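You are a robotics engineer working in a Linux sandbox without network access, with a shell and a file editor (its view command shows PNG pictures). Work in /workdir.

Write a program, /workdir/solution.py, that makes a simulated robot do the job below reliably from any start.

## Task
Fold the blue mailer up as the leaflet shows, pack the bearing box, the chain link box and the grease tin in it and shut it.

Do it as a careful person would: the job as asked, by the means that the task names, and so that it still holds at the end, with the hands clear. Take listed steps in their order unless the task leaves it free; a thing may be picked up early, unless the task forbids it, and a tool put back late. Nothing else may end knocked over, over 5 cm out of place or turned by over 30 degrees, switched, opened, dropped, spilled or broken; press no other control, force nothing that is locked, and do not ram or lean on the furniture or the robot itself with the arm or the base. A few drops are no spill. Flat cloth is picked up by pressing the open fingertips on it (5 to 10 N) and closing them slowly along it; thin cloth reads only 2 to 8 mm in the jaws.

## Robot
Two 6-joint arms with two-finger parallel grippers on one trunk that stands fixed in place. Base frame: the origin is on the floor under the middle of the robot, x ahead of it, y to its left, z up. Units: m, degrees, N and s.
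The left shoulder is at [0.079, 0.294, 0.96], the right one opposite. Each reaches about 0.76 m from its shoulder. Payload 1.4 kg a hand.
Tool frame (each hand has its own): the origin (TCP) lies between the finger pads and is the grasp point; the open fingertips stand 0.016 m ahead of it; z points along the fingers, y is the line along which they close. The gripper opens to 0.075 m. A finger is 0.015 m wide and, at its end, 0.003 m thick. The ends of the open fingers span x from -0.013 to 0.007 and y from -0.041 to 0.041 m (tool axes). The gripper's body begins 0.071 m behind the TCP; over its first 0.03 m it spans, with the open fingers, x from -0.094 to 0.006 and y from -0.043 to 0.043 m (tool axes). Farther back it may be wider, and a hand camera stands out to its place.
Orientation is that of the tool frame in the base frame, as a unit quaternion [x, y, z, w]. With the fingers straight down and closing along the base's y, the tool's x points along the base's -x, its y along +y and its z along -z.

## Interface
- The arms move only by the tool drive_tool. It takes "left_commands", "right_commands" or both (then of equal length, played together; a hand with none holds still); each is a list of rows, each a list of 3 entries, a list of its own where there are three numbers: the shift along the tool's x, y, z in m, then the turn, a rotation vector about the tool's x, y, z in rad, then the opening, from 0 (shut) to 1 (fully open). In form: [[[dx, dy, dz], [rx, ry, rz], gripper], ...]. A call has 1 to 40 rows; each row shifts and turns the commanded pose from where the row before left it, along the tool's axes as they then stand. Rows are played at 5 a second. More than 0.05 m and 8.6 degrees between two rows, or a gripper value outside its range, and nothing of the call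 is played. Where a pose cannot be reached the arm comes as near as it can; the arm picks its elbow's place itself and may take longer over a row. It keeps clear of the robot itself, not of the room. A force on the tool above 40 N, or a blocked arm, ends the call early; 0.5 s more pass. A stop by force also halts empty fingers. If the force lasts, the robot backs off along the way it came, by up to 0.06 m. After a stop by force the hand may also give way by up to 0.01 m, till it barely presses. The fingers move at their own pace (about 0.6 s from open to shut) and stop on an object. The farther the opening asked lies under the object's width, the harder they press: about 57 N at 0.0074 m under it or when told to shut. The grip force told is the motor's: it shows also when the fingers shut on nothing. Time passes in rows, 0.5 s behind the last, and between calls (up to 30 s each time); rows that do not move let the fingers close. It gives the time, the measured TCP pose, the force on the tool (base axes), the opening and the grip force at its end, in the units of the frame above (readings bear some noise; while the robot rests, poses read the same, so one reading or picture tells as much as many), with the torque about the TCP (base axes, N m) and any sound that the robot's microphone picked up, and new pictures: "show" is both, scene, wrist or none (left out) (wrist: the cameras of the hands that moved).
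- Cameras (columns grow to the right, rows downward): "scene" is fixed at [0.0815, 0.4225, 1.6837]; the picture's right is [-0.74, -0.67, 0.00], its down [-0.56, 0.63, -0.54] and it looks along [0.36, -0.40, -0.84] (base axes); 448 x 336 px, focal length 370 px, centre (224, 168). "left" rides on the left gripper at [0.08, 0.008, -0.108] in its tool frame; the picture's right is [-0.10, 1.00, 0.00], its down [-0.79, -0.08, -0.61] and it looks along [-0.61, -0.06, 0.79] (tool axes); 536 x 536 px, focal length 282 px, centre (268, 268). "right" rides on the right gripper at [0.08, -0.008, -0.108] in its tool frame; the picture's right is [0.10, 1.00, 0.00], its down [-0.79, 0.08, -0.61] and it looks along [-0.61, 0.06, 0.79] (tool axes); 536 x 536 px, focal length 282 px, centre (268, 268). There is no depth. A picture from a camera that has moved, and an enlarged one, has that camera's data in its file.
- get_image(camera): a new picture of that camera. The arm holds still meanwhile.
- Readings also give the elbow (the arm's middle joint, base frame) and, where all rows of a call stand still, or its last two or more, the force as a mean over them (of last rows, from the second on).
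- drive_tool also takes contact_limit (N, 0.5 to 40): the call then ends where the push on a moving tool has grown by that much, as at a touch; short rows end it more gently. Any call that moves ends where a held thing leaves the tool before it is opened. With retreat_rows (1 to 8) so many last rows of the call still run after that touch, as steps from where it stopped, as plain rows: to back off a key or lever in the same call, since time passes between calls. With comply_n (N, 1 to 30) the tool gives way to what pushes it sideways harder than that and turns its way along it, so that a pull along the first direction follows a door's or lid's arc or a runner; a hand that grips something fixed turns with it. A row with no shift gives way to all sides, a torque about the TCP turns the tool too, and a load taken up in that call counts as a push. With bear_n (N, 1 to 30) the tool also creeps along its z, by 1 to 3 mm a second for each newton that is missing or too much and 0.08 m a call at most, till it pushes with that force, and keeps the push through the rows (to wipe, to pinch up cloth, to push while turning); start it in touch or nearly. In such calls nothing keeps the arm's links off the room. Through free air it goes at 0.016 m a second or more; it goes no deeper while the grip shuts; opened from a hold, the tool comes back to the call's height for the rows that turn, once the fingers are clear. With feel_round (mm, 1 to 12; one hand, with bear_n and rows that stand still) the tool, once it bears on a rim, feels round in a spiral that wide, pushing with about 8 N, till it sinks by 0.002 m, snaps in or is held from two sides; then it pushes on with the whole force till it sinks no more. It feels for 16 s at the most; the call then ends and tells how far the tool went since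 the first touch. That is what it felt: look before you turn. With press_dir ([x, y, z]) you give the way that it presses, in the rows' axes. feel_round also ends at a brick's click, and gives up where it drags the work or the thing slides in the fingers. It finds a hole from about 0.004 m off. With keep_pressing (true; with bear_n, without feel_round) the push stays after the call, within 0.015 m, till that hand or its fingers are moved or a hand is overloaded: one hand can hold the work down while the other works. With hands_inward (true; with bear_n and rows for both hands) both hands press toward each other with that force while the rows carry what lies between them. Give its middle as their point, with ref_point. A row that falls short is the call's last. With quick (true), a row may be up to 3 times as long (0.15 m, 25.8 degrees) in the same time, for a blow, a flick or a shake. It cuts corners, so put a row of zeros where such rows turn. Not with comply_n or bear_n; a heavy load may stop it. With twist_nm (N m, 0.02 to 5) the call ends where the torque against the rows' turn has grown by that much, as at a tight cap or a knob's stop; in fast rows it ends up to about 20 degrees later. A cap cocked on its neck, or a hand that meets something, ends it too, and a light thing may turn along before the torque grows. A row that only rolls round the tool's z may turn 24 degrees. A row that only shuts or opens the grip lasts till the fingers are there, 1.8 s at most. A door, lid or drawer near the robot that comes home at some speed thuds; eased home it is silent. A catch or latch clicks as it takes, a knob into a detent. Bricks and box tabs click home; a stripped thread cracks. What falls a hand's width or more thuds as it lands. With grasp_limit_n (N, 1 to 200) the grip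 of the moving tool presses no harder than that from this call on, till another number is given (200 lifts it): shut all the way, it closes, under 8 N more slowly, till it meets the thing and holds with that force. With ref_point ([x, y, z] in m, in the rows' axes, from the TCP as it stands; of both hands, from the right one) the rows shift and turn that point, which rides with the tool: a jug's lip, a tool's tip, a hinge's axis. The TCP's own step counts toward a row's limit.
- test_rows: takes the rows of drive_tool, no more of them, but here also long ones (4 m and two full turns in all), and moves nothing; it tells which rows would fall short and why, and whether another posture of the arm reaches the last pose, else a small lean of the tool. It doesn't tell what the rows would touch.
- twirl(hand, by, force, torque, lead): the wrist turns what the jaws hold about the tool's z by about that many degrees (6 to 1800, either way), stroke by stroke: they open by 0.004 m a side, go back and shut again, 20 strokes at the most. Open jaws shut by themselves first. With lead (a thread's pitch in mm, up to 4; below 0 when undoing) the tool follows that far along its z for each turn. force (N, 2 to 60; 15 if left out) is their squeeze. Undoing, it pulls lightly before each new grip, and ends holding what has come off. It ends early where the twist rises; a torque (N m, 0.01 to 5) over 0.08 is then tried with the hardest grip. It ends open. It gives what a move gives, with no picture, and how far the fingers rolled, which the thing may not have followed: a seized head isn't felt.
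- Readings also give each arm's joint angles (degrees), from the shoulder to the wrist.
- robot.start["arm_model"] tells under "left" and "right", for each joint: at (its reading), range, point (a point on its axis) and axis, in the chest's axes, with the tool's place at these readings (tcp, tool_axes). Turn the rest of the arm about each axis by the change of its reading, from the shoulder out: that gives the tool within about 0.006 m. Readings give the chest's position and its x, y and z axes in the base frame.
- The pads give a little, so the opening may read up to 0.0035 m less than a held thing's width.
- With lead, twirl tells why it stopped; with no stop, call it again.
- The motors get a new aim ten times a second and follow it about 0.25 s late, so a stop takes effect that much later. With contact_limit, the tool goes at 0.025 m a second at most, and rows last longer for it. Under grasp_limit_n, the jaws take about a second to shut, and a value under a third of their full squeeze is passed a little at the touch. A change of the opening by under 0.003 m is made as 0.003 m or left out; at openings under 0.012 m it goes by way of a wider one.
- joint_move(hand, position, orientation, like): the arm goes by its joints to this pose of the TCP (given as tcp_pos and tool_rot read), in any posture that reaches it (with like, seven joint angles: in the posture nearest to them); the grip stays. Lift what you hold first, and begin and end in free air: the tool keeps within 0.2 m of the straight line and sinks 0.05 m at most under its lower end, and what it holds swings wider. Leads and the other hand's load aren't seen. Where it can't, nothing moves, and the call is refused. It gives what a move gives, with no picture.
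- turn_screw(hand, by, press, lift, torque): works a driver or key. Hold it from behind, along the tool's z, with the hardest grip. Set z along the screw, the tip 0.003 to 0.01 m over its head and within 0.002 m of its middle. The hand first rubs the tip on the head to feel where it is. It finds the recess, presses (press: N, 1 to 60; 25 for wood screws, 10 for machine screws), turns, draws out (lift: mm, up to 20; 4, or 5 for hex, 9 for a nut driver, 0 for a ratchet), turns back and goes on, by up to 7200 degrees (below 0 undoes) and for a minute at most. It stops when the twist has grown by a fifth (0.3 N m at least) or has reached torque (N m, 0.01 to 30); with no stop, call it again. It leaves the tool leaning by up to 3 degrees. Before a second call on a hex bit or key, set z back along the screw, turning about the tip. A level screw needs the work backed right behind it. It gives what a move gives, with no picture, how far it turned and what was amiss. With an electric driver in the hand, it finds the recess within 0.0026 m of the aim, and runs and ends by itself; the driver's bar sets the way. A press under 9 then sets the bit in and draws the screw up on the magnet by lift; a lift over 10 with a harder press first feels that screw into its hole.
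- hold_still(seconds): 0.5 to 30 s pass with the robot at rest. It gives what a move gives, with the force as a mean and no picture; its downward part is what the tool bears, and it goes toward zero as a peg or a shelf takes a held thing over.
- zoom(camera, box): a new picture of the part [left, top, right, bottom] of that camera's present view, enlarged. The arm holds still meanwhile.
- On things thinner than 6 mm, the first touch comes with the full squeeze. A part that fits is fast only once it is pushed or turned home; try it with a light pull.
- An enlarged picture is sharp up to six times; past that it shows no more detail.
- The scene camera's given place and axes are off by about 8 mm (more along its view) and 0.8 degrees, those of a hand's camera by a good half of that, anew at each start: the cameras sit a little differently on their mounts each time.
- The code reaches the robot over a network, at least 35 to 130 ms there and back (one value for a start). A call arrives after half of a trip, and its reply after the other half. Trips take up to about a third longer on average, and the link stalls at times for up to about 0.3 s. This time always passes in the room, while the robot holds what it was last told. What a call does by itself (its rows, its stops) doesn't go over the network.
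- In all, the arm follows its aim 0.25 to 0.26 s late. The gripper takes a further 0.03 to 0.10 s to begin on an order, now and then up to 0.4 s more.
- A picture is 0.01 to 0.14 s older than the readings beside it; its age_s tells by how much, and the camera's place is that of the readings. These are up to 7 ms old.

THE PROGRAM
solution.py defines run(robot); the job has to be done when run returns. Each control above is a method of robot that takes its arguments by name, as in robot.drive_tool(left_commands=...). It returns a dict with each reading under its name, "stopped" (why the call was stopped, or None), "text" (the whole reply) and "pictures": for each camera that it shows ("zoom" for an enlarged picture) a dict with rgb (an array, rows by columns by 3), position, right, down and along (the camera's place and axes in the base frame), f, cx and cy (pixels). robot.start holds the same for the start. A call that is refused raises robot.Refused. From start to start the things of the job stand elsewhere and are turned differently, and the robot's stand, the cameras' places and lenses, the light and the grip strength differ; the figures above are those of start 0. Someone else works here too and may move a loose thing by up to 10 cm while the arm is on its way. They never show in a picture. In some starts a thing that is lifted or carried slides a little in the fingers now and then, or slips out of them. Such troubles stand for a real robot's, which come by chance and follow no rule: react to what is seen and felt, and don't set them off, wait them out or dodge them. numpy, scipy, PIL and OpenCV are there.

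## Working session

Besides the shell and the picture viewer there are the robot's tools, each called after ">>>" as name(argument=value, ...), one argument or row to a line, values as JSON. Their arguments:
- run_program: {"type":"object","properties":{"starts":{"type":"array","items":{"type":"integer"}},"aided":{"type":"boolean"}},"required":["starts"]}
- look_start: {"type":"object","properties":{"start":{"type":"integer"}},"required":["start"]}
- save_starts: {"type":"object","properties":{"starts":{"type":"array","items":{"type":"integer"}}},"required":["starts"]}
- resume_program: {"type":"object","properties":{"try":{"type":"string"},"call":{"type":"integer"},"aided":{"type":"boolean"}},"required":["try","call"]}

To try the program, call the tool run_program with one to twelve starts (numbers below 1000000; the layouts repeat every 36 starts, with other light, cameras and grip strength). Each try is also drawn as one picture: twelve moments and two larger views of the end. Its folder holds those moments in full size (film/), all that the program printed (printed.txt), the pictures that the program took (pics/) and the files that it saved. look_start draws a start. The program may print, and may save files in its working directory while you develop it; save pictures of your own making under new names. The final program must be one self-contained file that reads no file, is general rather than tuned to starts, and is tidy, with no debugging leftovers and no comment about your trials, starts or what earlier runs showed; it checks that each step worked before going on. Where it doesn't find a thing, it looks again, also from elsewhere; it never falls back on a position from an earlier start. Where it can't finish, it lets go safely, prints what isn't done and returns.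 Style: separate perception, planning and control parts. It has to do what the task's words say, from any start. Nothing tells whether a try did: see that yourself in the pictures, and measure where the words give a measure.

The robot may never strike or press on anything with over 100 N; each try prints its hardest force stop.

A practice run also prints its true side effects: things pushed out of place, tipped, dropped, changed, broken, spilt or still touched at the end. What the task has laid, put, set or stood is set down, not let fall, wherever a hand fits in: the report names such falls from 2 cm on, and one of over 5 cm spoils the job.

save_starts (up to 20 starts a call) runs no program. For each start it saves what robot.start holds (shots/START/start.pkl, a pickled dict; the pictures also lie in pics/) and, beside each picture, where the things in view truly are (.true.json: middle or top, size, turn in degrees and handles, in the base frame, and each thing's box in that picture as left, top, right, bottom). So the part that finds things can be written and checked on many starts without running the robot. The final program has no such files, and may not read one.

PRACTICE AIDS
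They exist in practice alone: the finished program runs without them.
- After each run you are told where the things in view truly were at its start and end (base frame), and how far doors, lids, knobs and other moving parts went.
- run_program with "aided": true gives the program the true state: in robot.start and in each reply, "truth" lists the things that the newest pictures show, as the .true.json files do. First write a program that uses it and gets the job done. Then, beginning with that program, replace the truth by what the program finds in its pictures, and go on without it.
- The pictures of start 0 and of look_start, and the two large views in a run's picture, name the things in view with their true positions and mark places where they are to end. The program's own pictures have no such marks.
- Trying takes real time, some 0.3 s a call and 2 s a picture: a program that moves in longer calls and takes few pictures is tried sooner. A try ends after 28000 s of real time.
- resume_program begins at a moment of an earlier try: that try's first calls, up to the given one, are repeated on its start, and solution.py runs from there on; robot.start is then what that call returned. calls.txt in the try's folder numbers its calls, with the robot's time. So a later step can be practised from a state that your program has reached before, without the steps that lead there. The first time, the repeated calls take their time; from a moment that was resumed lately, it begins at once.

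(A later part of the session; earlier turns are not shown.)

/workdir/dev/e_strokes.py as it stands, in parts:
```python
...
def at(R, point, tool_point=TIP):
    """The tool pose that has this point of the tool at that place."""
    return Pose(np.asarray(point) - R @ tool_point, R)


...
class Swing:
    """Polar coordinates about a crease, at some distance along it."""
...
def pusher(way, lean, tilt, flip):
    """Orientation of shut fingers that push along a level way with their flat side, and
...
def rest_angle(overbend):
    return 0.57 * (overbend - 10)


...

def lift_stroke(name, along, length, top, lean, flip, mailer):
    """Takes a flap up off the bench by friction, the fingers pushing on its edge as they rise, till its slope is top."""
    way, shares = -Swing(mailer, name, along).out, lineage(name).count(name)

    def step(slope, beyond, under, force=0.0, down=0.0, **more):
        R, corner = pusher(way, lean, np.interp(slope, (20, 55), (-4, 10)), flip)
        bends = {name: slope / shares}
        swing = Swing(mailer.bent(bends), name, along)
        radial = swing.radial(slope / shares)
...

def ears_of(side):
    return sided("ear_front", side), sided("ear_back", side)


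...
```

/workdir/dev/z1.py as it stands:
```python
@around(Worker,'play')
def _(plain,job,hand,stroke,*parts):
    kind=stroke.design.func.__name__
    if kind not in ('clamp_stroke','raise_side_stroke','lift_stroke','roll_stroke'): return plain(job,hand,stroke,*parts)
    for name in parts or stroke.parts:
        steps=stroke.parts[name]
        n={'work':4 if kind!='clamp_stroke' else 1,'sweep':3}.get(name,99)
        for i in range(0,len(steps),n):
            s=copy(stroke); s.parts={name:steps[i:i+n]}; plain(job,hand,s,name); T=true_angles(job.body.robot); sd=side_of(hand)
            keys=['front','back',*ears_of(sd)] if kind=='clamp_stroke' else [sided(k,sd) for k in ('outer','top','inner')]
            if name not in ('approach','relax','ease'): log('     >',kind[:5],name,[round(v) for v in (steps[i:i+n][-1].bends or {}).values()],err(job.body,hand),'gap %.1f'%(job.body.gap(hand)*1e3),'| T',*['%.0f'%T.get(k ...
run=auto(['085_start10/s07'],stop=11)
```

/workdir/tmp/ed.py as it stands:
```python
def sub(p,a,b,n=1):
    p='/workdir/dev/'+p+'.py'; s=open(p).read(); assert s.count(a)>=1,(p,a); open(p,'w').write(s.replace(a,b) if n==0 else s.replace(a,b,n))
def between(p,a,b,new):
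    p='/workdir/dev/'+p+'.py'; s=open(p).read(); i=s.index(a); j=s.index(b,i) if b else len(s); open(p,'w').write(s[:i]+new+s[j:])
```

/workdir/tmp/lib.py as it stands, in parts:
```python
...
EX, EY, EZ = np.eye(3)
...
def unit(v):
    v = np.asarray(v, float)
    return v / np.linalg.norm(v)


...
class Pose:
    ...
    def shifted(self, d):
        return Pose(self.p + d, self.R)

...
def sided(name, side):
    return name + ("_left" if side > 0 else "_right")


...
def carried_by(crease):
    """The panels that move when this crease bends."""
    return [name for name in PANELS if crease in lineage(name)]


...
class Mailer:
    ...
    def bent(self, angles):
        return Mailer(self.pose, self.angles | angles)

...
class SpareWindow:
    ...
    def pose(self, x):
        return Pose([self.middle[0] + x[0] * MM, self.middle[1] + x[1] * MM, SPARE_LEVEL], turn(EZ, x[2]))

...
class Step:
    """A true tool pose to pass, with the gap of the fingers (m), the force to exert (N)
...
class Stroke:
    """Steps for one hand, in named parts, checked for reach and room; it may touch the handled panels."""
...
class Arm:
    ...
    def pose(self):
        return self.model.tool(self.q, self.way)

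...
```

```bash
cd /workdir; cat dev/g_job.py
```

```text
# =============================================================================
# The job
# =============================================================================

class Worker:
    """What is known of the bench, and the ways to move about, look and hold the mailer."""

    def __init__(self, robot):
        self.body = Body(robot)
        self.arms = self.body.arms
        self.mailer, self.locked = None, {}
        self.rivals = []                # other shapes that the mailer may have till it is seen well
        self.resting = None             # the shape that it should spring to if it were let go
        self.busy = "left", {}          # the hand that worked last, and the creases that it worked on
        self.spares, self.tray = {}, {}
        self.chance = np.random.default_rng(0)

    # ---- moving about ----

    def room(self, without=None):
        return Room(list(self.tray.values()), {spare: pose for spare, pose in self.spares.items() if spare is not without})

    def space(self, hand):
        shapes = [self.mailer, *self.rivals] if self.mailer else [Mailer(SIDE_PLACE)]
        return Space(np.vstack([shape.cloud() for shape in shapes]), self.arms[other(hand)].spheres(), self.room())

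    def go(self, hand, posture, gap=None, rest=4, **more):
        """Takes an arm through free space to a posture."""
        arm = self.arms[hand]
        if arm.astray:
            self.body.resync(hand)
        route = find_route(arm.model, arm.aim, posture, max(arm.gap, gap or 0.0), self.space(hand), **more)
        self.body.follow({hand: arm.joint_track(route, gap)}, rest=rest)
        if rest > 2:
            arm.learn_lag()

    def let_go(self, hand):
        """Takes the pressure off a hand that holds the mailer, and lifts it."""
        arm = self.arms[hand]
        if arm.hold:
            pose, clasps, arm.hold = arm.goal(), arm.hold.clasps, None
            if clasps:
                away = [Step(pose, gap=self.body.gap(hand) + 0.008)] * 5 + [Step(pose.shifted(0.075 * EZ), gap=0.036)]
            else:
                away = [Step(pose.shifted(0.045 * EZ))]
            self.body.move(hand, [Step(pose, force=arm.force / 2), Step(pose), *away], rest=4)

    def park(self, hand):
        self.let_go(hand)
        if not np.allclose(self.arms[hand].aim, PARKED):
            self.go(hand, PARKED, rest=1)

    def back_off(self, hand):
        """From wherever a stroke was cut short, takes the force off and draws the hand out by the freest way."""
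        arm, space = self.arms[hand], self.space(hand)
        if arm.hold and not arm.astray:
            return self.let_go(hand)
        if arm.force.any() and not arm.astray:
            self.body.move(hand, [Step(arm.goal())] * 3)
        spheres, back = arm_spheres(arm.model, arm.q, arm.gap), -arm.pose().R[:, 2]
        if space.clearance(spheres) < 0.025:
            ways = [0.075 * unit(share * back + (1 - share) * EZ) for share in (0.0, 0.5, 1.0)]
            self.body.withdraw(hand, max(ways, key=lambda way: sum(
                min(0.01, space.clearance(spheres + np.r_[k * way, 0])) for k in np.linspace(0.2, 1, 5))))

    def free_hands(self):
        """Gets both hands clear after a step has been cut short."""
        hands = self.busy[0], other(self.busy[0])
        for hand in hands:
            self.back_off(hand)
        for hand in hands:
            self.body.resync(hand)
        for hand in hands:
            self.park(hand)

    # ---- looking ----

    def unlocked(self, spread):
        spread = {name: 2.5 for name, angle in self.mailer.angles.items() if abs(angle) > 5} | spread
        return {name: width for name, width in spread.items() if name not in self.locked}

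    def sight(self, views, spread):
        """The best fit near the expected shape or a rival; failing that, with wider creases or at another place."""
        seen = max((track_mailer(views, shape, spread) for shape in (self.mailer, *self.rivals)), key=lambda s: s.merit)
        wide = {name: 40 for name in seen.unsure(spread) if spread.get(name, 0) > 6}
        if wide:
            widely = track_mailer(views, self.mailer, spread | wide)
            seen = widely if widely.merit > seen.merit and widely.share() > seen.share() else seen
        if seen.share() < 0.45:
            guess = search_mailer([*views, self.body.look("scene")], self.mailer)
            seen = max(seen, track_mailer(views, guess, spread), key=lambda s: s.merit)
        return seen

    def observe(self, watch=(), mover=None):
        """Fits the mailer to new pictures; while it is in doubt, the mover looks from elsewhere.

        watch: the creases that may have changed, and by about how many degrees."""
        spread, views = self.unlocked(dict(watch)), [self.body.look(hand) for hand in HANDS]
        seen = self.sight(views, spread)
        doubts = seen.unsure(spread)
        doubts += [name for name, width in spread.items() if name not in doubts
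                   and abs(seen.mailer.angles[name] - self.mailer.angles[name]) > 5 + width]
        for _ in range(2):
            if not doubts or mover is None:
                break
            self.rivals.append(seen.mailer)
            posture = viewing_posture(self.arms[mover].model, views[HANDS.index(mover)], mover, seen.mailer,
                                      [name for name in doubts if name != "floor"], self.space(mover), self.chance)
            if posture is not None:
                self.go(mover, posture)
                views.append(self.body.look(mover))
                seen = self.sight(views, spread)
                doubts = seen.unsure(spread)
        if seen.is_lost():
            raise JobFailed("the mailer is not to be seen")
        self.mailer, self.rivals = seen.mailer, []

    def glance(self, hands, watch=()):
        """Brings the mailer up to date if these cameras show it well."""
        spread = self.unlocked(dict.fromkeys(watch, 3))
        seen = track_mailer([self.body.look(hand) for hand in hands], self.mailer, spread)
        if seen.is_lost():
            raise JobFailed("the mailer has moved")
        if "floor" not in seen.unsure(spread):
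            self.mailer = seen.mailer

    # ---- strokes ----

    def plan(self, hand, *groups, others=NO_SPHERES):
        stroke = choose_from_groups(self.arms[hand].model, self.mailer, groups, spaces(self.mailer, others))
        if stroke is None:
            raise JobFailed(f"the {hand} hand has no room to work")
        return stroke

    def plan_pair(self, mailer, hand, groups, holds):
        """A stroke of this hand and a hold of the other one that keeps out of its way, or None."""
        work, helper = choose_from_groups(self.arms[hand].model, mailer, groups, spaces(mailer)), self.arms[other(hand)]
        if work is None:
            return None
        space_at = spaces_beside(mailer, work)
        if helper.hold and mailer is self.mailer:
            kept = Stroke(helper.hold.handled, brace=[Step(helper.goal(), helper.gap, bracing(work.push(), -14))])
            kept.rate(helper.model, space_at)
            if kept.merit > 5:
                return work, kept
        hold = choose_from_groups(helper.model, mailer, holds(work.push()), space_at, margin=8)
        return hold and (work, hold)

    def set_up(self, place, hand, groups, holds):
        """Plans a stroke, has the other hand hold the mailer for it, and returns it.

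        If the mailer does not stand well for that, it is first slid to the place, or to a better one near by."""
        for moves in range(4):
            options = [self.mailer] if is_near(self.mailer.pose, place, 0.035, 12) and self.mailer.pose.p[0] > BENCH_FRONT else []
            options += [self.mailer.placed(pose) for pose in places_around(place)
                        if not is_near(self.mailer.pose, pose, 0.006, 2)]
            best = -np.inf, None, None
            for mailer in options:
                stays = mailer is self.mailer
                if (stays or self.plan_move(mailer, mailer.pose)) and (pair := self.plan_pair(mailer, hand, groups, holds)):
                    merit = min(stroke.merit for stroke in pair) + (3 + moves) * stays
                    best = max(best, (merit, mailer, pair), key=lambda option: option[0])
                    if merit > 6:
                        break
            _, mailer, pair = best
            if mailer is self.mailer:
                self.hold(other(hand), pair[1])
                return pair[0]
            if mailer is None:
                break
            self.place(mailer.pose)
        raise JobFailed(f"the {hand} hand has no room to work")

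    def prepare(self, hand, stroke, watch=()):
        """Goes to the stroke's beginning, looks again, and fits the stroke to the mailer as it then stands."""
        self.let_go(hand)
        self.go(hand, stroke.postures[0], stroke.steps()[0].gap)
        self.glance([hand], watch)
        return drawn_up(stroke.design, self.mailer)

    def play(self, hand, stroke, *parts):
        """Does these parts of a stroke, or all of them."""
        for name in parts or stroke.parts:
            steps = stroke.parts[name]
            self.body.move(hand, steps, rest={"leave": 4, "approach": 2}.get(name, 1), grasp_limit_n=stroke.grips.get(name, 25))
            if name == "approach":
                self.body.settle(hand)
            self.mailer = self.mailer.bent(next((step.bends for step in steps[::-1] if step.bends), {}))

    def begin(self, hand, stroke, watch):
        stroke = self.prepare(hand, stroke, watch)
        self.busy, self.rivals, self.resting = (hand, watch), [self.mailer], self.mailer
        return stroke

    def perform(self, hand, stroke, watch):
        self.play(hand, self.begin(hand, stroke, watch))
        self.observe(watch, mover=hand)
        self.resting = None

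    def take_hold(self, hand, stroke, watch=()):
        self.play(hand, self.prepare(hand, stroke, watch), *(name for name in stroke.parts if name not in ("brace", "slide")))
        self.arms[hand].hold = stroke

    def hold(self, hand, stroke):
        if "press" not in stroke.parts:
            return self.body.move(hand, [Step(self.arms[hand].goal(), force=-14 * EZ)])
        self.let_go(hand)
        if sphere_distances(stroke.swept(), self.arms[other(hand)].spheres()).min() < 0.03:
            self.park(other(hand))
        self.take_hold(hand, stroke)

    # ---- moving the mailer ----

    def plan_move(self, mailer, goal):
        """The strokes that slide the mailer to the goal, or None: the right hand's on a wall
        once one is finished, and till then both hands' on flat card."""
        if mailer.is_rolled(-1):
            groups = {"right": side_clasps(-1, force=2, goal=goal) + front_clasps(-1, force=2, goal=goal)}
        else:
            groups = {hand: [press_designs(hand, drag_spots(side_of(hand), mailer), force=8, goal=goal)] for hand in HANDS[::-1]}
        strokes, taken = {}, NO_SPHERES
        for hand in groups:
            strokes[hand] = choose_from_groups(self.arms[hand].model, mailer, groups[hand], spaces(mailer, taken))
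            if strokes[hand] is None:
                return None
            taken = strokes[hand].spheres[0]
        return strokes

    def pull(self, hand, spot, goal):
        """The steps by which a pressing hand drags its spot along to the goal; None if it is off the spot or lacks room."""
        arm = self.arms[hand]
        stroke = Stroke(drag=drag_steps(arm.goal(), spot, 8, self.mailer.pose, goal))
        stroke.rate(arm.model, lambda *_: Space(np.zeros((0, 3))))
        if stroke.merit > 0 and np.linalg.norm(arm.goal() @ TIP - self.mailer.pose @ spot) < 0.028:
            return stroke.steps()
        return None

    def drag(self, strokes, goal):
        """Both hands press on the mailer and slide it to the goal."""
        for hand in HANDS:
            self.let_go(hand)
        for hand, stroke in strokes.items():
            self.go(hand, stroke.postures[0], 0.0)
        planned = self.mailer.pose
        self.observe()
        if not is_near(self.mailer.pose, planned, 0.015, 5):
            return
        for part in ("approach", "press"):
            self.body.move_both({hand: stroke.design(self.mailer).parts[part] for hand, stroke in strokes.items()})
        for _ in range(4):
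            pulls = {hand: self.pull(hand, stroke.design.args[1], goal) for hand, stroke in strokes.items()}
            if is_near(self.mailer.pose, goal, 0.004, 1.5) or not all(pulls.values()):
                break
            self.body.move_both(pulls, rest=3)
            self.mailer = self.mailer.placed(goal)
            self.observe()
        for hand, stroke in strokes.items():
            self.arms[hand].hold = stroke
            self.let_go(hand)

    def slide(self, strokes, goal):
        """The right hand takes a wall and slides the mailer to the goal."""
        arm = self.arms["right"]
        self.park("left")
        if not (arm.hold and arm.hold.clasps and arm.hold.handled == strokes["right"].handled):
            self.take_hold("right", strokes["right"])
        self.body.move("right", slide_steps(arm.goal(), self.mailer.pose, goal), rest=4)
        self.mailer = self.mailer.placed(goal)
        self.observe()

    def place(self, goal):
        """Slides the mailer to the goal, in several pulls where one will not do."""
        for _ in range(7):
            most = min(1.0, 35 / max(self.mailer.pose.gap(goal)[1], 1))
            for share in (1, 0.6, 0.3):
                stop = self.mailer.pose.toward(goal, most * share)
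                if strokes := self.plan_move(self.mailer, stop):
                    break
            else:
                raise JobFailed("the hands cannot reach the mailer to slide it")
            (self.slide if self.mailer.is_rolled(-1) else self.drag)(strokes, stop)
            if is_near(self.mailer.pose, goal, 0.01, 3):
                return
        raise JobFailed("the mailer would not slide into place")


class Job(Worker):
    """The steps of the leaflet, and the packing."""

    TRIES = 6

    def __init__(self, robot):
        super().__init__(robot)
        self.left_to_do = self.steps()

    def steps(self):
        return [
            ("find the blank", self.calibrate),
            *((f"raise the {wall} wall", partial(self.raise_wall, wall)) for wall in WALL_PLACES),
            *((f"fold in the {HANDS[side < 0]} {wall} ear", partial(self.fold_ear, wall, side)) for wall, side in EAR_PLACES),
            *((f"raise the {HANDS[side < 0]} side wall", partial(self.raise_side, side)) for side in (1, -1)),
            *((f"roll in the {HANDS[side < 0]} side wall", partial(self.close_side, side)) for side in (-1, 1)),
            ("pack the spares", self.pack_all),
            *((f"bend the lid's {HANDS[side < 0]} wing", partial(self.bend_wing, side)) for side in (-1, 1)),
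            ("bend the tuck flap", self.bend_tuck),
            ("shut the lid", self.shut_lid)]

    def work(self):
        while self.left_to_do:
            self.attempt(self.left_to_do[0][1])
            self.left_to_do.pop(0)

    def attempt(self, step):
        """Does a step; whenever it fails, frees the hands, looks again and starts it over."""
        for tries in range(self.TRIES):
            try:
                if tries:
                    self.recover()
                return step()
            except JobFailed:
                if tries == self.TRIES - 1:
                    raise

    def recover(self):
        if self.resting:
            self.mailer, self.rivals = self.resting.placed(self.mailer.pose), [self.mailer]
        self.free_hands()
        if self.mailer:
            hand, watch = self.busy
            self.observe(dict.fromkeys(watch, 12), mover=hand)
        self.resting = None

    def calibrate(self):
        """Finds the flat blank, and measures both arms against it."""
        self.mailer = None
        blank = locate_flat_blank([self.body.look(camera) for camera in ("scene", *HANDS)], BENCH + CARD)
        if blank is None:
            raise JobFailed("the blank is not to be seen")
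        calibration = Calibration({hand: arm.model for hand, arm in self.arms.items()}, blank)
        for hand, count in (("right", 8), ("left", 8), ("right", 1)):
            arm, views = self.arms[hand], []
            self.park(other(hand))
            for posture in survey_postures(arm.model, hand, calibration.blank, count, self.chance):
                self.go(hand, posture, FULL_GAP)
                views.append(self.body.look(hand))
                shows = calibration.add(hand, arm.q.copy(), arm.way.copy(), views[-1])
            if len(views) > 4:
                calibration.add_fingertips(hand, views)
        if not (calibration.is_sound() and shows):
            raise JobFailed("the pictures of the blank do not agree")
        self.mailer = Mailer(calibration.blank)

    # ---- the front and the back wall ----

    def raise_wall(self, wall):
        """The wall's left ear is lifted off the bench, and the wall is turned up by it."""
        ear, outward = sided("ear_" + wall, 1), 1 if wall == "back" else -1
        for _ in range(8):
            now, ear_now = self.mailer.angles[wall], self.mailer.angles[ear]
            if now > 70:
                return
            spots, watch = [(0, -190), (16, -190)], {wall: 8, ear: 15, sided("ear_" + wall, -1): 6}
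            if now < 12 and ear_now < 25:
                groups, spots, watch = [ear_lifts(wall)], [(x, -185) for x in (16 * outward, 0, 16)], {ear: 15}
            elif wall == "front" and now > 35 and ear_now < 22:
                groups = tip_over_plans(wall)
            else:
                groups = [designs for top, designs in carry_plans(wall) if rest_angle(top) > now - 5]
            self.perform("left", self.set_up(WALL_PLACES[wall], "left", groups, press_holds("right", spots)), watch)
        raise JobFailed(f"the {wall} wall would not stand up")

    def fold_ear(self, wall, side):
        ear, hand = sided("ear_" + wall, side), HANDS[side < 0]
        for _ in range(4):
            if self.mailer.angles[ear] > 58:
                return
            down = -np.sign(self.mailer.crease(ear)[1][2])
            groups = [partial(steered_designs, partial(push_stroke, ear, down * lower, 0.044, 140, 0.03, early))
                      for lower, early in ((0.012, 0.004), (0.012, 0.007), (0.012, 0.01), (0.0, 0.01))]
            holds = press_holds(other(hand), [(x, -190 * side) for x in (0, 16, 32)])
            self.perform(hand, self.set_up(EAR_PLACES[wall, side], hand, groups, holds), {wall: 4, ear: 15})
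        raise JobFailed(f"the {ear} would not fold in")

    # ---- the side walls ----

    def set_up_side(self, side, groups):
        """The other hand holds the mailer by its own side wall once that is finished, and till then by the floor."""
        if self.mailer.is_rolled(-side):
            holds = partial(side_clasps, -side, force=14)
        else:
            holds = press_holds(HANDS[side > 0], floor_spots(-side))
        return self.set_up(SIDE_PLACE, HANDS[side < 0], groups, holds)

    def raise_side(self, side):
        outer, inner = curled(side, 0, 0)
        for top in (33, 33, 36, 36, 39, 39, 42, 42):
            if self.mailer.angles[outer] > 25:
                return
            lifted = self.mailer.angles[outer] + self.mailer.angles[inner] > 3.2
            groups = side_raises(side) if lifted else side_lifts(side, top)
            self.perform(HANDS[side < 0], self.set_up_side(side, groups), {outer: 10, inner: 8, sided("ear_back", side): 8})
        raise JobFailed(f"the {outer} wall would not rise")

    def brace(self):
        """Stands the front and the back wall upright, and has the left hand keep them so by their ears."""
        left, watch = self.arms["left"], dict.fromkeys(("front", "back", *ears_of(1)), 8)
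        for _ in range(5):
            if left.hold and min(self.mailer.angles["front"], self.mailer.angles["back"]) > 84:
                return
            stroke = self.set_up(SIDE_PLACE, "left", ear_clamps(1), partial(ear_clamps, -1))
            self.let_go("left")
            self.mailer = self.mailer.bent({"back": min(self.mailer.angles["back"], 78)} | dict.fromkeys(ears_of(1), 75))
            self.busy = "left", watch
            self.take_hold("left", stroke, watch)
            self.let_go("right")
            self.observe(watch, mover="right")
        raise JobFailed("the walls would not stand upright")

    def roll_side(self, side):
        hand, helper = HANDS[side < 0], HANDS[side > 0]
        if self.locked:
            stroke = self.set_up_side(side, [side_rolls(side)])
        else:
            self.brace()
            stroke = self.plan(hand, side_rolls(side), others=self.arms[helper].spheres())
        stroke = self.begin(hand, stroke, [*curled(side, 0, 0), "front", "back", *ears_of(1), *ears_of(-1)])
        self.resting = self.resting.bent(curled(side, 53, 104) | dict.fromkeys(ears_of(side), 77))
        self.play(hand, stroke, "approach", "sweep", "lower")
        if self.arms[hand].sunk() < -0.012:
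            raise JobFailed("the inner wall would not go down")
        self.play(hand, stroke, "pinch", "ease", "iron", "relax", "leave")
        self.rivals = [self.resting.placed(self.mailer.pose)]

    def close_side(self, side):
        """Rolls the inner wall down till both its tabs have clicked into the floor."""
        hand, (outer, inner) = HANDS[side < 0], curled(side, 0, 0)
        for _ in range(5):
            if self.body.clicks >= 2:
                return self.lock_side(side)
            if self.mailer.angles[outer] < 78:
                self.roll_side(side)
            else:
                self.play(hand, self.prepare(hand, self.plan(hand, seat_designs(side), others=self.arms[other(hand)].spheres())))
                self.rivals = [self.resting.placed(self.mailer.pose)] if self.resting else []
            if self.body.clicks < 2:
                self.observe(dict.fromkeys((outer, inner, "front", "back"), 6), mover=hand)
        raise JobFailed(f"the tabs of the {inner} wall would not click home")

    def lock_side(self, side):
        self.locked |= curled(side, 90, 180) | dict.fromkeys(ears_of(side), 90)
        self.mailer, self.rivals, self.resting = self.mailer.bent(self.locked), [], None
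        self.observe(dict.fromkeys(ears_of(-side), 6))
        self.body.clicks = 0
```

```bash
cd /workdir; cat dev/f_ctl.py; cat dev/x_dev.py | head -150
```

```text
# =============================================================================
# Control
# =============================================================================

ROW_TIME = 0.2


class Arm:
    """One arm's state, and the rows that make its soft joints follow a path.

    hold: the stroke by which it holds the mailer; astray: the robot's command may differ from the one kept here."""

    def __init__(self, start, hand):
        self.hand, self.model = hand, ArmModel(start, hand)
        self.chain = self.model.chain
        self.q = joint_reading(start, hand)
        self.aim, self.command = self.q.copy(), self.q.copy()
        self.way, self.force = np.zeros(6), np.zeros(3)
        self.gap = min(FULL_GAP, start[hand + "_finger_gap"])
        self.trim = np.zeros((2, 6))
        self.hold, self.astray = None, False

    def pose(self):
        return self.model.tool(self.q, self.way)

    def goal(self):
        return self.model.tool(self.aim, self.way)

    def sunk(self):
        """How far the hand is below its goal."""
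        return self.goal().p[2] - self.pose().p[2]

    def camera(self):
        return self.model.camera(self.q + self.model.give(self.q, self.force), self.way)

    def spheres(self):
        """The room that the arm takes, both where it is and where it is told to be."""
        return np.vstack([arm_spheres(self.model, q, self.gap) for q in (self.aim, self.command)])

    def lag(self):
        """How far each joint trails its command, for the way it last went."""
        load = np.abs(self.chain.weight_torque(self.aim))
        friction = np.radians([0.33, 0.4, 0.7, 0.5, 0.6, 0.6] + load * [0, 0.09, 0.02, 0.7, 0.7, 0])
        forward = (1 + self.way) / 2
        return self.way * friction + forward * self.trim[1] + (1 - forward) * self.trim[0]

    def learn_lag(self):
        """Takes most of what the resting arm is short of its aim into the lag."""
        self.trim += (0.5 + 0.25 * np.array([-self.way, self.way])) * np.clip(self.aim - self.q, -0.012, 0.012)

    def row_counts(self, steps, speed):
        counts, pose = [], self.goal()
        for step in steps:
            distance, angle = pose.gap(step.pose)
            pace, pose = (step.speed or speed) * ROW_TIME, step.pose
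            counts.append(int(max(1, np.ceil(max(distance / pace, angle / min(7.0, pace * 400)) - 0.02))))
        return counts

    def track(self, steps, speed, counts=None):
        """Joint aims, gaps and forces, one for each row, along straight lines through the steps."""
        out, q, pose, gap, force = [], self.aim, self.goal(), self.gap, self.force
        for step, count in zip(steps, self.row_counts(steps, speed) if counts is None else counts):
            new_gap = gap if step.gap is None else step.gap
            for k in np.arange(1, count + 1) / count:
                q, miss = self.model.solve(pose.toward(step.pose, k), q, self.way, margin=np.radians(1.5))
                if miss > 0.002:
                    raise JobFailed(f"the {self.hand} arm cannot reach {np.round(step.pose.p, 3)}")
                out.append((q, gap + k * (new_gap - gap), force + k * (step.force - force)))
            pose, gap, force = step.pose, new_gap, step.force
        return out

    def joint_track(self, postures, gap=None):
        out, q = [], self.aim
        for posture in postures:
            travel = self.chain.forward(q)[0].gap(self.chain.forward(posture)[0])[0]
            count = int(max(1, np.ceil(max(np.degrees(np.abs(posture - q)).max() / 7, travel / 0.035))))
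            out += [(q + (posture - q) * k / count, self.gap if gap is None else gap, np.zeros(3))
                    for k in range(1, count + 1)]
            q = posture
        return out

    def advance(self, aim, gap, force):
        """The command that brings the joints to this aim against their friction."""
        change = aim - self.aim
        self.way = np.where(np.abs(change) > np.radians(0.04), np.sign(change),
                            np.clip(self.way + change / np.radians(0.04), -1, 1))
        self.aim, self.gap, self.force = aim, gap, force
        self.trim *= np.exp(-np.abs(change).max())
        return self.clamp(aim + self.lag() + self.chain.lead(aim, force))

    def clamp(self, q):
        return np.clip(q, self.chain.limits[:, 0] + 0.004, self.chain.limits[:, 1] - 0.004)

    def rows_needed(self, start, command):
        distance, angle = self.chain.forward(start)[0].gap(self.chain.forward(command)[0])
        return int(max(1, np.ceil(max(distance / 0.046, angle / 8.2))))

    def rows(self, start, command, gap, count):
        first, last = self.chain.forward(start)[0], self.chain.forward(command)[0]
        poses = [first.toward(last, k / count) for k in range(count + 1)]
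        changes = [before.inverse() @ pose for before, pose in zip(poses, poses[1:])]
        return [[change.p.tolist(), log_rot(change.R).tolist(), float(np.clip(gap / FULL_GAP, 0, 1))]
                for change in changes]

    def start_afresh(self, command):
        self.aim, self.command = self.q.copy(), command.copy()
        self.way, self.force, self.hold = np.zeros(6), np.zeros(3), None


class Body:
    """Both arms and the cameras, behind the robot's calls."""

    def __init__(self, robot):
        self.robot, self.reply = robot, robot.start
        self.arms = {hand: Arm(robot.start, hand) for hand in HANDS}
        self.clicks = 0

    def _call(self, control, **arguments):
        try:
            self.reply = getattr(self.robot, control)(**arguments)
        except self.robot.Refused as refusal:
            raise JobFailed(str(refusal)) from refusal
        self.clicks += str(self.reply.get("heard")).count("click")
        for hand, arm in self.arms.items():
            if hand + "_joint angles" in self.reply:
                arm.q = joint_reading(self.reply, hand)
        return self.reply

    def _play(self, frames, **options):
        """Plays frames, each a joint command and a gap for every moving hand, in as few calls as may be."""
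        while frames:
            rows, ends = {hand: [] for hand in frames[0]}, []
            for frame in frames:
                count = max(self.arms[hand].rows_needed(self.arms[hand].command, frame[hand][0]) for hand in frame)
                if ends and ends[-1] + count > 40:
                    break
                for hand, (command, gap) in frame.items():
                    rows[hand] += self.arms[hand].rows(self.arms[hand].command, command, gap, count)
                    self.arms[hand].command = command
                ends.append(len(rows[hand]))
            reply = self._call("drive_tool", **{hand + "_commands": r for hand, r in rows.items()}, **options)
            for hand in rows if reply["stopped"] else ():
                self.arms[hand].command, self.arms[hand].astray = self.arms[hand].q.copy(), True
            if "left the tool" in (reply["stopped"] or ""):
                row = int(re.search(r"row (\d+)", reply["stopped"])[1])
                frames = frames[min(len(frames) - 1, np.searchsorted(ends, row)):]
            elif reply["stopped"] or "out of reach" in reply["text"]:
                raise JobFailed(reply["stopped"] or re.search(r".*out of reach.*", reply["text"])[0])
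            else:
                frames = frames[len(ends):]

    def follow(self, tracks, rest=1, **options):
        """Plays the arms' tracks together; the shorter one holds still at its end."""
        count = max(len(track) for track in tracks.values()) + rest
        commands = {hand: [(self.arms[hand].advance(*point), point[1]) for point in track] for hand, track in tracks.items()}
        self._play([{hand: c[min(k, len(c) - 1)] for hand, c in commands.items()} for k in range(count)], **options)

    def move(self, hand, steps, speed=0.04, **options):
        """One hand goes through its steps; if the other holds the work down, it leans against the push."""
        tracks, holder = {hand: self.arms[hand].track(steps, speed)}, self.arms[other(hand)]
        if holder.hold and (any(force[:2].any() for _, _, force in tracks[hand]) or holder.force[:2].any()):
            tracks[holder.hand] = [(holder.aim, holder.gap, bracing(force, holder.force[2]))
                                   for _, _, force in tracks[hand]]
        self.follow(tracks, **options)

    def move_both(self, steps, speed=0.04, **options):
        """Both hands go through their steps, keeping pace with each other."""
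        counts = np.max([self.arms[hand].row_counts(steps[hand], speed) for hand in HANDS], 0)
        self.follow({hand: self.arms[hand].track(steps[hand], speed, counts) for hand in HANDS}, **options)

    def settle(self, hand, within=0.003):
        """Nudges the joints that have stuck well short of their aim or slid past it."""
        arm = self.arms[hand]
        for _ in range(2):
            arm.learn_lag()
            if arm.pose().gap(arm.goal())[0] < within:
                break
            error = arm.aim - arm.q
            arm.way = np.where(error * arm.way > 0, np.sign(error), 0.6 * np.sign(error) * (np.abs(error) > 0.003))
            self.follow({hand: [(arm.aim, arm.gap, arm.force)]}, rest=2)

    def resync(self, hand):
        """Gives a free arm an absolute command, so that later rows start from a known pose."""
        arm, pose = self.arms[hand], pose_reading(self.reply, hand).shifted(0.004 * EZ)
        self._call("joint_move", hand=hand, position=pose.p.tolist(), orientation=self.reply[hand + "_tool_rot"],
                   like=self.reply[hand + "_joint angles"])
        arm.start_afresh(arm.chain.inverse(pose, arm.q)[0])
        arm.astray = False

    def withdraw(self, hand, way, release=True):
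        """Shifts the fingers by this much from wherever they are told to be; first they release what they hold."""
        arm = self.arms[hand]
        if release:
            arm.gap = min(FULL_GAP, self.gap(hand) + 0.02 * (self.gap(hand) > 0.001))
        shift = pose_reading(self.reply, hand).R.T @ way / 12
        arm.hold, arm.astray = None, True
        self._call("drive_tool", **{hand + "_commands": [[(k * shift).tolist(), [0, 0, 0], arm.gap / FULL_GAP]
                                                         for k in [0] * 5 + [1] * 12 + [0] * 2]})

    def gap(self, hand):
        return self.reply[hand + "_finger_gap"]

    def look(self, camera):
        picture = self.robot.get_image(camera=camera)["pictures"][camera]
        blockers = np.vstack([arm_spheres(arm.model, arm.q, arm.gap) for arm in self.arms.values()])
        if camera not in HANDS:
            return View(picture, blockers=blockers)
        return View(picture, self.arms[camera].camera(), blockers, 8 if self.arms[camera].force.any() else 1)




# ---- development only ----
import pickle, time, os, sys, types, traceback
np.set_printoptions(precision=4, suppress=True, linewidth=200)
def log(*a):
    open('log.txt','a').write(' '.join(str(x) for x in a)+'\n')
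class Counted:
    def __init__(s,robot,n=0): s._r=robot; s.n=n; s.start=robot.start; s.Refused=robot.Refused; s.T={}; s.t=0; s._up(robot.start); s.A=true_angles(s); s.M=None; s.S={}
    def _up(s,r):
        s.t=r.get('time_s',s.t)
        if r.get('truth'): s.T=s.T|{t['name'].replace('blue mailer ',''):t for t in r['truth']}
    def __getattr__(s,k):
        if k.startswith('_'): raise AttributeError(k)
        f=getattr(s._r,k)
        def g(**kw):
            try: r=f(**kw)
            except s.Refused as e: log('   REFUSED',k,str(e)[:200]); raise
            finally: s.n+=1
            s._up(r)
            A=true_angles(s); ch=[f"{short(n)}={v:.0f}" for n,v in sorted(A.items()) if abs(v-s.A.get(n,v))>2.5]
            s.A|={n:v for n,v in A.items() if abs(v-s.A.get(n,999))>2.5}
            m=s.T.get('blue mailer')
            if m and (s.M is None or np.abs((np.r_[m['centre'],m['yaw']/400,m['tilt']/400]-s.M)).max()>.0035):
                s.M=np.r_[m['centre'],m['yaw']/400,m['tilt']/400]; ch.append(f"M={m['centre']} {m['yaw']+90:.0f} t{m['tilt']:.0f}")
            for n,t in s.T.items():
                if 'centre' in t and 'now' not in t and n!='blue mailer' and np.abs(np.subtract(t['centre'],s.S.setdefault(n,t['centre']))).max()>.008:
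                    s.S[n]=t['centre']; ch.append(f"{n}={t['centre']}")
            for h in HANDS:
                if np.linalg.norm(r.get(h+'_force',0))>30: ch.append(f"F{h[0]}={np.round(r[h+'_force']).astype(int)}")
            if ch: log(f'      #{s.n}',*ch)
            if r.get('heard'): log('   SOUND',s.n,r.get('heard'))
            if r.get('stopped'): log('   STOP',s.n,r['stopped'][:160])
            return r
        return g
TN={'front wall':'front','back wall':'back','lid':'lid','tuck flap':'tuck'}
for _s in ('left','right'):
    for _a,_b in (('front ear','ear_front'),('back ear','ear_back'),('outer wall','outer'),('wall top','top'),('inner wall','inner'),('lid wing','wing')): TN[_s+' '+_a]=_b+'_'+_s
def short(n): return n.replace('_left','L').replace('_right','R').replace('ear_front','ef').replace('ear_back','eb')
def true_angles(robot): return {TN.get(k,k):t['now'] for k,t in robot.T.items() if 'now' in t}
def show_args(d):
    f=lambda a:('z%s'%np.round(a[:,2],1) if a.ndim==2 else str(np.round(a,3))) if isinstance(a,np.ndarray) else str(round(a,3) if isinstance(a,float) else '' if isinstance(a,(list,Pose)) else getattr(a,'name',a))
    return d.func.__name__[:-7]+' '+' '.join(map(f,d.args)).replace('  ',' ').replace('. ',' ')
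def err(body,h):
    a=body.arms[h]; return f"err {np.round((a.pose().p-a.goal().p)*1e3).astype(int)} F {np.round(body.reply[h+'_force']).astype(int)}"
def _reg():
    m=types.ModuleType('<run_path>'); m.__dict__.update(globals()); sys.modules['<run_path>']=m
def dump(name,views,M,T,guess=None,spread=None):
    pickle.dump(([(dict(rgb=v.rgb,f=v.f,cx=v.centre[0],cy=v.centre[1]),v.pose.p,v.pose.R,v.blockers,v.slack) for v in views],M.pose.p,M.pose.R,M.angles,T,guess and (guess.pose.p,guess.pose.R,guess.angles),spread),open(name+'.pkl','wb'))
def save(name,job):
    _reg(); body=job.body; keep=body.robot,body.reply,job.left_to_do; n=body.robot.n
    body.robot=body.reply=None; job.left_to_do=len(job.left_to_do)
    try: pickle.dump((job,n),open(name+'.pkl','wb'))
    finally: body.robot,body.reply,job.left_to_do=keep
def load(path,robot):
    _reg(); job,n=pickle.load(open('/workdir/runs/'+path+'.pkl','rb')); job.body.robot=Counted(robot,n); job.body.reply=robot.start
    job.left_to_do=job.steps()[-job.left_to_do:]
    if job.mailer: job.mailer=job.mailer.bent({})
    job.__dict__.setdefault('resting',None)
    job.spares={[s for s in SPARES if s.name==k.name][0]:v for k,v in job.spares.items()}
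    job.tray={[s for s in SPARES if s.name==k.name][0]:v for k,v in job.tray.items()}
    JOB[:]=[job]
    return job
JOB=[]
def around(owner,name):
    def deco(f):
        plain=owner[name] if isinstance(owner,dict) else getattr(owner,name)
        def g(*a,**k): return f(plain,*a,**k)
        g.__name__=g.__qualname__=name
        if isinstance(owner,dict): owner[name]=g
        else: setattr(owner,name,g)
    return deco
@around(Worker,'__init__')
def _(plain,job,robot): plain(job,Counted(robot)); JOB[:]=[job]
@around(globals(),'choose_stroke')
def _(plain,model,mailer,designs,*a):
    t=time.process_time(); s=plain(model,mailer,designs,*a); h='L' if model.chain.points[0][1]>0 else 'R'
    if not QUIET or not s: log('plan',h,(show_args(s.design)+' m%.0f'%s.merit) if s else 'NONE '+(designs[0].func.__name__ if len(designs) else ''),'%.0fs'%(time.process_time()-t) if time.process_time()-t>4 else '')
    return s
@around(globals(),'track_mailer')
def _(plain,views,guess,spread,*a):
    seen=plain(views,guess,spread,*a); r=JOB[0].body.robot; M=seen.mailer; T=true_angles(r); un=seen.unsure(spread)
    off=[n for n in spread if abs(T.get(n,M.angles[n])-M.angles[n])>2.5]
    log(f"  see#{r.n}",np.round(M.pose.p[:2],3),'%.0f'%heading(M.pose.R[:,0]),'s%.2f/%d'%(seen.share(),len(seen.shown)),*[f"{short(n)}={M.angles[n]:.0f}"+(f"({T[n]:.0f})" if n in off else '') for n in spread if spread[n]>3 or n in off],[short(n) for n in un] or '')
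    if un or off or not T: dump(f'see{r.n:03d}',views,M,r.T,guess,spread)
    return seen
@around(globals(),'search_mailer')
def _(plain,views,guess):
    m=plain(views,guess); log('  SEARCH',np.round(m.pose.p[:2],3),'%.0f'%heading(m.pose.R[:,0])); return m
@around(globals(),'find_spare')
def _(plain,view,s):
    f=plain(view,s); job=JOB[0]; r=job.body.robot; t=r.T.get(s.name)
    log(f'  spare#{r.n}',s.name[:2]+(' -' if f is None else f" {np.round(f.p[:2],3)}"+(f" d{np.round((f.p[:2]-t['centre'][:2])*1e3)} {wrap(heading(f.R[:,0])-t['yaw'],180)*s.faces:.0f}" if t else '')))
    dump(f'spa{r.n:03d}',[view],job.mailer,r.T); return f
@around(Calibration,'is_sound')
def _(plain,c):
    log('  misfits',np.round(c.misfits,1).tolist(),'tips',list(c.tips),np.round(c.blank.p[:2],3),'%.0f'%heading(c.blank.R[:,0])); return plain(c)
@around(Job,'attempt')
def _(plain,job,step):
    k=len(job.steps())-len(job.left_to_do); save('s%02d'%k,job)
    log('STAGE s%02d'%k,job.left_to_do[0][0],'#%d'%job.body.robot.n,'t%.0f'%job.body.robot.t)
    if k>=STOP_AT[0]: raise SystemExit
    return plain(job,step)
STOP_AT=[99]
@around(JobFailed,'__init__')
def _(plain,e,*a):
    plain(e,*a); log('FAIL',str(a[0])[:200],[f.name for f in traceback.extract_stack()[-9:-2] if f.name not in ('g','_')])
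for _n in ('drag','slide'):
    @around(Worker,_n)
    def _(plain,job,strokes,goal,_n=_n): log(_n,np.round(goal.p[:2],3),'%.0f'%heading(goal.R[:,0]),*[show_args(s.design)+' m%.0f'%s.merit for s in strokes.values()]); return plain(job,strokes,goal)
@around(Worker,'plan_move')
def _(plain,*a):
    QUIET.append(1)
    try: return plain(*a)
    finally: QUIET.pop()
QUIET=[]
@around(Worker,'free_hands')
def _(plain,job): log('free_hands #%d'%job.body.robot.n); return plain(job)
def guarded(f):
    def run(robot):
        try: f(robot); log('END #%d'%JOB[0].body.robot.n,'t%.0f'%JOB[0].body.robot.t)
        except SystemExit: pass
        except Exception as e: log("EXC",repr(e)[:600],[(f.name,f.lineno) for f in traceback.extract_tb(e.__traceback__) if f.name not in ('g','_')][2:])
    return run
run=guarded(run)
def resume(path,stop=99,before=None):
    STOP_AT[0]=stop
    def go(robot):
        job=load(path,robot)
        if before: before(job)
        job.work()
        for hand in HANDS: job.park(hand)
    return guarded(go)
def auto(paths,stop=99,before=None):
    def go(robot):
        _reg(); q=np.r_[joint_reading(robot.start,'left'),joint_reading(robot.start,'right')]
        def miss(p):
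            j,n=pickle.load(open('/workdir/runs/'+p+'.pkl','rb')); return np.abs(np.r_[j.arms['left'].q,j.arms['right'].q]-q).max()
        p=min(paths,key=miss); log('RESUME',p,round(miss(p),4))
        resume(p,stop(p) if callable(stop) else stop,before)(robot)
    return go
def chunked(n):
    plain=Body.move
    def move(self,hand,steps,**k):
        if not any(s.bends for s in steps): return plain(self,hand,steps,**k)
        for i in range(0,len(steps),n):
            plain(self,hand,steps[i:i+n],**k); b=steps[i:i+n][-1].bends or {}
            log('     >',*[f"{short(a)}={v:.0f}" for a,v in b.items()],err(self,hand),'| T',*[f"{short(a)}={true_angles(self.robot).get(a,-99):.1f}" for a in b])
    Body.move=move
LOGGED=[]
```

```bash
cd /workdir; cat dev/b_model.py | head -150; cat dev/st.sh dev/mk.sh; ls runs | tail -5
```

```text
# =============================================================================
# The mailer: its own frame has the origin on the middle of the floor's upper
# face, x toward the lid, y to the left and z up.
# =============================================================================

CARD = 0.003
HALF_DEPTH, HALF_WIDTH, WALL = 0.0564, 0.0933, 0.0628


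def in_outline(outline, point):
    return cv2.pointPolygonTest((outline[:, :2] / MM).astype("f4"),
                                (float(point[0] / MM), float(point[1] / MM)), False) >= 0


def outline_samples(outline, spacing):
    """Points along an outline and the outward normals there."""
    for a, b in zip(outline, np.roll(outline, -1, 0)):
        length = np.linalg.norm(b - a)
        if length < 0.006:
            continue
        along = (b - a) / length
        normal = np.cross(along, EZ)
        if in_outline(outline, (a + b) / 2 + normal * 0.5 * MM):
            normal = -normal
        for s in np.linspace(0.002, length - 0.002, max(2, int(length / spacing))):
            yield a + along * s, normal


class Panel:
    """A flat piece of the blank, hinged to its parent; a positive angle folds it up."""

    def __init__(self, parent, hinge, axis, outline):
        self.parent = parent
        self.hinge = np.r_[np.array(hinge) * MM, -CARD / 2]
        self.axis = np.r_[axis, 0.0]
        self.outline = np.c_[np.array(outline, float) * MM, np.zeros(len(outline))]
        hull = ConvexHull(self.outline[:, :2])
        self.side_middles = np.c_[hull.points[hull.simplices].mean(1), np.zeros(len(hull.simplices))]
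        hull = hull.equations
        self.normals = np.vstack([EZ, -EZ, np.c_[hull[:, :2], np.zeros(len(hull))]])
        self.offsets = np.r_[0, CARD, -hull[:, 2]]
        low, high = self.outline.min(0), self.outline.max(0)
        grid = np.mgrid[low[0]:high[0]:0.006, low[1]:high[1]:0.006].reshape(2, -1).T
        self.cloud = np.array([np.r_[p, 0] for p in grid if self.covers(p)]
                              + [p for p, _ in outline_samples(self.outline, 0.005)]) - EZ * CARD / 2

    def covers(self, point):
        return in_outline(self.outline, point)


def _mirrored(points):
    return [(x, -y) for x, y in points]


def _both_sides(half):
    return half + _mirrored(half)[::-1]


def _blank():
    panels = {
        "floor": Panel(None, (0, 0), (1, 0), _both_sides([(-56.4, 93.3), (56.4, 93.3)])),
        "front": Panel("floor", (-56.4, 0), (0, 1), _both_sides(
            [(-108.6, 3), (-111, 8.5), (-119, 11.4), (-119, 90), (-56.4, 90)])),
        "back": Panel("floor", (56.4, 0), (0, -1), _both_sides([(56.4, 90), (119.3, 90)])),
        "lid": Panel("back", (119.3, 0), (0, -1), _both_sides([(119.3, 82.3), (228.6, 82.3)])),
        "tuck": Panel("lid", (228.6, 0), (0, -1), _both_sides(
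            [(228.6, 77.3), (265, 77.3), (273, 75.6), (280, 71), (284.4, 64), (286, 56)])),
    }
    ear = [(59.5, 89.9), (59.5, 138.3), (64, 142.4), (101, 142.4), (115.2, 117), (117, 89.9)]
    sides = [
        ("ear_back", "back", (88, 89.9), ear),
        ("ear_front", "front", (-88, 89.9), [(-x, y) for x, y in ear]),
        ("outer", "floor", (0, 93.3), [(-56.4, 93.3), (-57.8, 98), (-57.8, 156.3),
                                       (57.8, 156.3), (57.8, 98), (56.4, 93.3)]),
        ("top", "outer", (0, 156.3), [(-53.7, 156.3), (-53.7, 163), (53.7, 163), (53.7, 156.3)]),
        ("inner", "top", (0, 163), [(-53.7, 163), (-50.5, 223.8), (50.5, 223.8), (53.7, 163)]),
        ("wing", "lid", (174, 81.6), [(122, 81.6), (123, 89), (127, 99.3), (136, 112.7),
                                      (149.7, 124.5), (168.5, 135.9), (203.4, 135.9), (222, 81.6)]),
    ]
    for side in (1, -1):
        for name, parent, (x, y), outline in sides:
            panels[sided(name, side)] = Panel(
                parent if parent in panels else sided(parent, side), (x, side * y), (side, 0),
                outline if side > 0 else _mirrored(outline))
    return panels


def sided(name, side):
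    return name + ("_left" if side > 0 else "_right")


PANELS = _blank()
SLOTS = [np.array([(sx * x, sy * y, 0) for x, y in ((18, 84.6), (41.6, 84.6), (41.6, 89), (18, 89))]) * MM
         for sx in (1, -1) for sy in (1, -1)]


def crease_of(name):
    """The narrow top of a side wall bends as much as the inner wall does, so they share one angle."""
    return name.replace("top", "inner")


CREASES = [name for name in PANELS if name != "floor" and crease_of(name) == name]


def lineage(name):
    """The creases between the panel and the floor."""
    return [] if name == "floor" else [crease_of(name)] + lineage(PANELS[name].parent)


def carried_by(crease):
    """The panels that move when this crease bends."""
    return [name for name in PANELS if crease in lineage(name)]


def _joined(name, point, normal):
    """Whether the panel goes on into another one at this point of its outline."""
    return any(panel.covers(point + normal * 0.0015) for other, panel in PANELS.items()
               if panel.parent == name or other == PANELS[name].parent)


def _edges(name):
    """Points on the panel's cut edges and on the outside of its creases, and the edges' directions there."""
    samples = [(p - EZ * depth, np.cross(n, EZ)) for p, n in outline_samples(PANELS[name].outline, 0.005)
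               for depth in ((CARD,) if _joined(name, p, n) else (0, CARD))
               if not (abs(p[1]) > 0.22 and 0.016 < abs(p[0]) < 0.044)
               and not (name == "front" and abs(p[1]) < 0.013 and p[0] < -0.1)]
    return np.array([p for p, _ in samples]), np.array([along for _, along in samples])


EDGES = {name: _edges(name) for name in PANELS}
BLUE_FACES = {name: np.array([True, True] + [_joined(name, *side) for side in zip(panel.side_middles, panel.normals[2:])])
              for name, panel in PANELS.items()}


class Mailer:
    """Where the mailer stands, and how far each crease is bent, in degrees."""

    def __init__(self, pose, angles=None):
        self.pose, self.angles = pose, {name: (angles or {}).get(name, 0.0) for name in CREASES}
        self.panels = {"floor": pose}
        for name, panel in list(PANELS.items())[1:]:
            self.panels[name] = self.panels[panel.parent] @ about(panel.hinge, panel.axis, self.angles[crease_of(name)])

    def bent(self, angles):
        return Mailer(self.pose, self.angles | angles)

    def placed(self, pose):
        return Mailer(pose, self.angles)

    def is_rolled(self, side):
# usage: st.sh run start fromstage [lines] [width]
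cd /workdir; echo "== $2"; sed -n "/STAGE $3/,\$p" runs/$1_start$2/log.txt | sed "s/np.float64//g; s/; the commanded pose is now the measured one//; s/(the readings are from after the stop)//; s/, '_play'//; s/, 'follow'//; s/'//g" | grep -v '^   STOP\|^  *SOUND.*thud$' | head -${4:-60} | cut -c1-${5:-140}
cd /workdir; cat dev/[a-w]_*.py dev/x_dev.py "$@" > solution.py; python3 -m py_compile solution.py
085_start23
085_start24
085_start26
085_start8
086_start10
```

```bash
cd /workdir; cat tmp/ed.py; python3 - <<'E'
import sys; sys.path.insert(0,'tmp')
from ed import *
f='dev/e_strokes.py'
between(f,'def lift_stroke(','def ears_of(','''def lift_stroke(shares, along, length, top, pushes, lean, flip, mailer):
    """Takes a flap up off the bench by friction, the fingers pushing on its edge as they rise, till its slope is top.

    shares: how its creases, from the root out, share the slope; pushes: the push at two slopes."""
    root, *_, last = 2 * list(shares)
    hinge = Swing(mailer, root, along)

    def step(slope, beyond, under, force=0.0, down=0.0, **more):
        R, corner = pusher(-hinge.out, lean, np.interp(slope, (20, 55), (-4, 10)), flip)
        bends = {name: share * slope for name, share in shares.items()}
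        point = Swing(mailer.bent(bends), last, along).point(bends[last], length + beyond)
        radial = unit(point - hinge.centre)
        return Step(at(R, point - under * (radial if slope > 90 else EZ), corner),
                    force=-force * radial - down * EZ, bends=bends, **more)

    def pushing(slope):
        under = np.interp(slope, (50, 80), (0.0015, 0.011))
        return step(slope, -0.004, under, np.interp(slope, *zip(*pushes)), speed=0.008 + min(slope, 90) / 1800)

    rest = rest_angle(top * shares[root])
    if top > 90:
        back = [step(slope, -0.004, 0.008) for slope in np.linspace(top, rest, 5)[1:]] + [step(rest - 10, 0.014, 0)]
    else:
        back = [step(slope, -0.004, 0.0015, 1) for slope in np.linspace(top, rest + 15, 5)[1:]] + [step(rest + 15, 0.014, 0.0015)]
    return Stroke(
        handled=tuple(carried_by(root)),
        approach=[step(0, 0.005, -0.04, gap=0.0), step(0, 0.005, -0.006)],
        touch=[step(0, 0.005, 0.002, speed=0.015)] + [step(0, 0.005, 0.0025, down=4)] * 3
        + [step(0, -0.004, 0.0025, 9, down=3, speed=0.01)] * 2 + [step(0, -0.004, 0.0025, 7.5, down=1.5)] * 2,
        work=[step(0, -0.004, 0.0015, 7, speed=0.002)]
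        + [pushing(slope) for slope in (*range(3, 49, 3), *range(55, 112, 7)) if slope <= top],
        leave=back + [Step(back[-1].pose.shifted(0.025 * EZ), bends=dict.fromkeys(shares, 0) | {root: rest})])


def ear_lifts(wall):
    shares, along = {sided("ear_" + wall, 1): 1}, -0.005 if wall == "back" else 0.005
    return [partial(lift_stroke, shares, along, 0.0525, 111, ((40, 6), (75, 0)), 0, flip) for flip in (-1, 1)]


def curled(side, outer, roll):
    """The bends of a side wall whose inner half is rolled over by this angle."""
    return {sided("outer", side): outer, sided("inner", side): roll / 2}


def side_lifts(side, top, push):
    """The push fades as the edge rises: a hard one would buckle the side at the wall's top instead of its foot."""
    return [[partial(lift_stroke, curled(side, 0.45, 0.55), 0.0, 0.0608, top, ((9, 6), (27, push)), lean, flip)
             for flip in (-1, 1)] for lean in (0, 10, 18)]


''')
sub('dev/g_job.py','for top in (33, 33, 36, 36, 39, 39, 42, 42):','for top, push in ((45, 1), (45, 2), (45, 3), (48, 1), (48, 2), (48, 3), (48, 4), (48, 4)):')
sub('dev/g_job.py','side_lifts(side, top)','side_lifts(side, top, push)')
E
sed -i "s/n={'work':4 if/n={'work':3 if/; s/^run=auto.*/Job.TRIES=1; run=auto(['085_start10\/s07'],stop=11)/" dev/z1.py
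sed -i "s/isinstance(a,(list,Pose))/isinstance(a,(list,Pose,dict))/" dev/x_dev.py
sh dev/lib.sh; cat tmp/q1.py; cd tmp; rm -rf st; timeout 550 python3 q1.py 2>&1 | tail -30 | cut -c1-150
```

```text
def sub(p,a,b,n=1):
    p='/workdir/dev/'+p+'.py'; s=open(p).read(); assert s.count(a)>=1,(p,a); open(p,'w').write(s.replace(a,b) if n==0 else s.replace(a,b,n))
def between(p,a,b,new):
    p='/workdir/dev/'+p+'.py'; s=open(p).read(); i=s.index(a); j=s.index(b,i) if b else len(s); open(p,'w').write(s[:i]+new+s[j:])
from dry import *
make_dry()
job=upto(10,7); lib.log=print; lib.STOP_AT[0]=11
try: job.work()
except (SystemExit,JobFailed): pass
STAGE s07 raise the left side wall #123 t413
plan L lift inner_left 0.0 0.061 33 0 -1 m17 
plan R press right [ 0  -0.025 0  ] (40, 0, 0) m21 
drag [0.374 0.236] -3 press right [ 0  -0.185 0  ] (0, 25, 0) m15 press left [0  0.185 0  ] (0, 0, 0) m23
plan L lift inner_left 0.0 0.061 33 0 -1 m17 
plan R press right [ 0  -0.025 0  ] (40, 0, 0) m21 
plan L raise_side 1 28 0 -1 m11 
STAGE s08 raise the right side wall #145 t485
plan R lift inner_right 0.0 0.061 33 0 -1 m10 
plan L press left [0  0.025 0  ] (15, 0, 0) m27 
plan R raise_side -1 28 0 -1 m5 
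STAGE s09 roll in the right side wall #161 t544
plan L clamp 1 31 -1 m19 
plan R clamp -1 23 -1 m16 
plan R roll -1 -0.018 20 -1 m9 
STAGE s10 roll in the left side wall #183 t620
plan L roll 1 -0.01 26 -1 m8 
plan R clasp outer_right 0.01 26 -1 m16 
STAGE s11 pack the spares #196 t668Traceback (most recent call last):
  File "<stdin>", line 4, in <module>
  File "/workdir/tmp/ed.py", line 4, in between
    p='/workdir/dev/'+p+'.py'; s=open(p).read(); i=s.index(a); j=s.index(b,i) if b else len(s); open(p,'w').write(s[:i]+new+s[j:])
                                 ~~~~^^^
FileNotFoundError: [Errno 2] No such file or directory: '/workdir/dev/dev/e_strokes.py.py'
```

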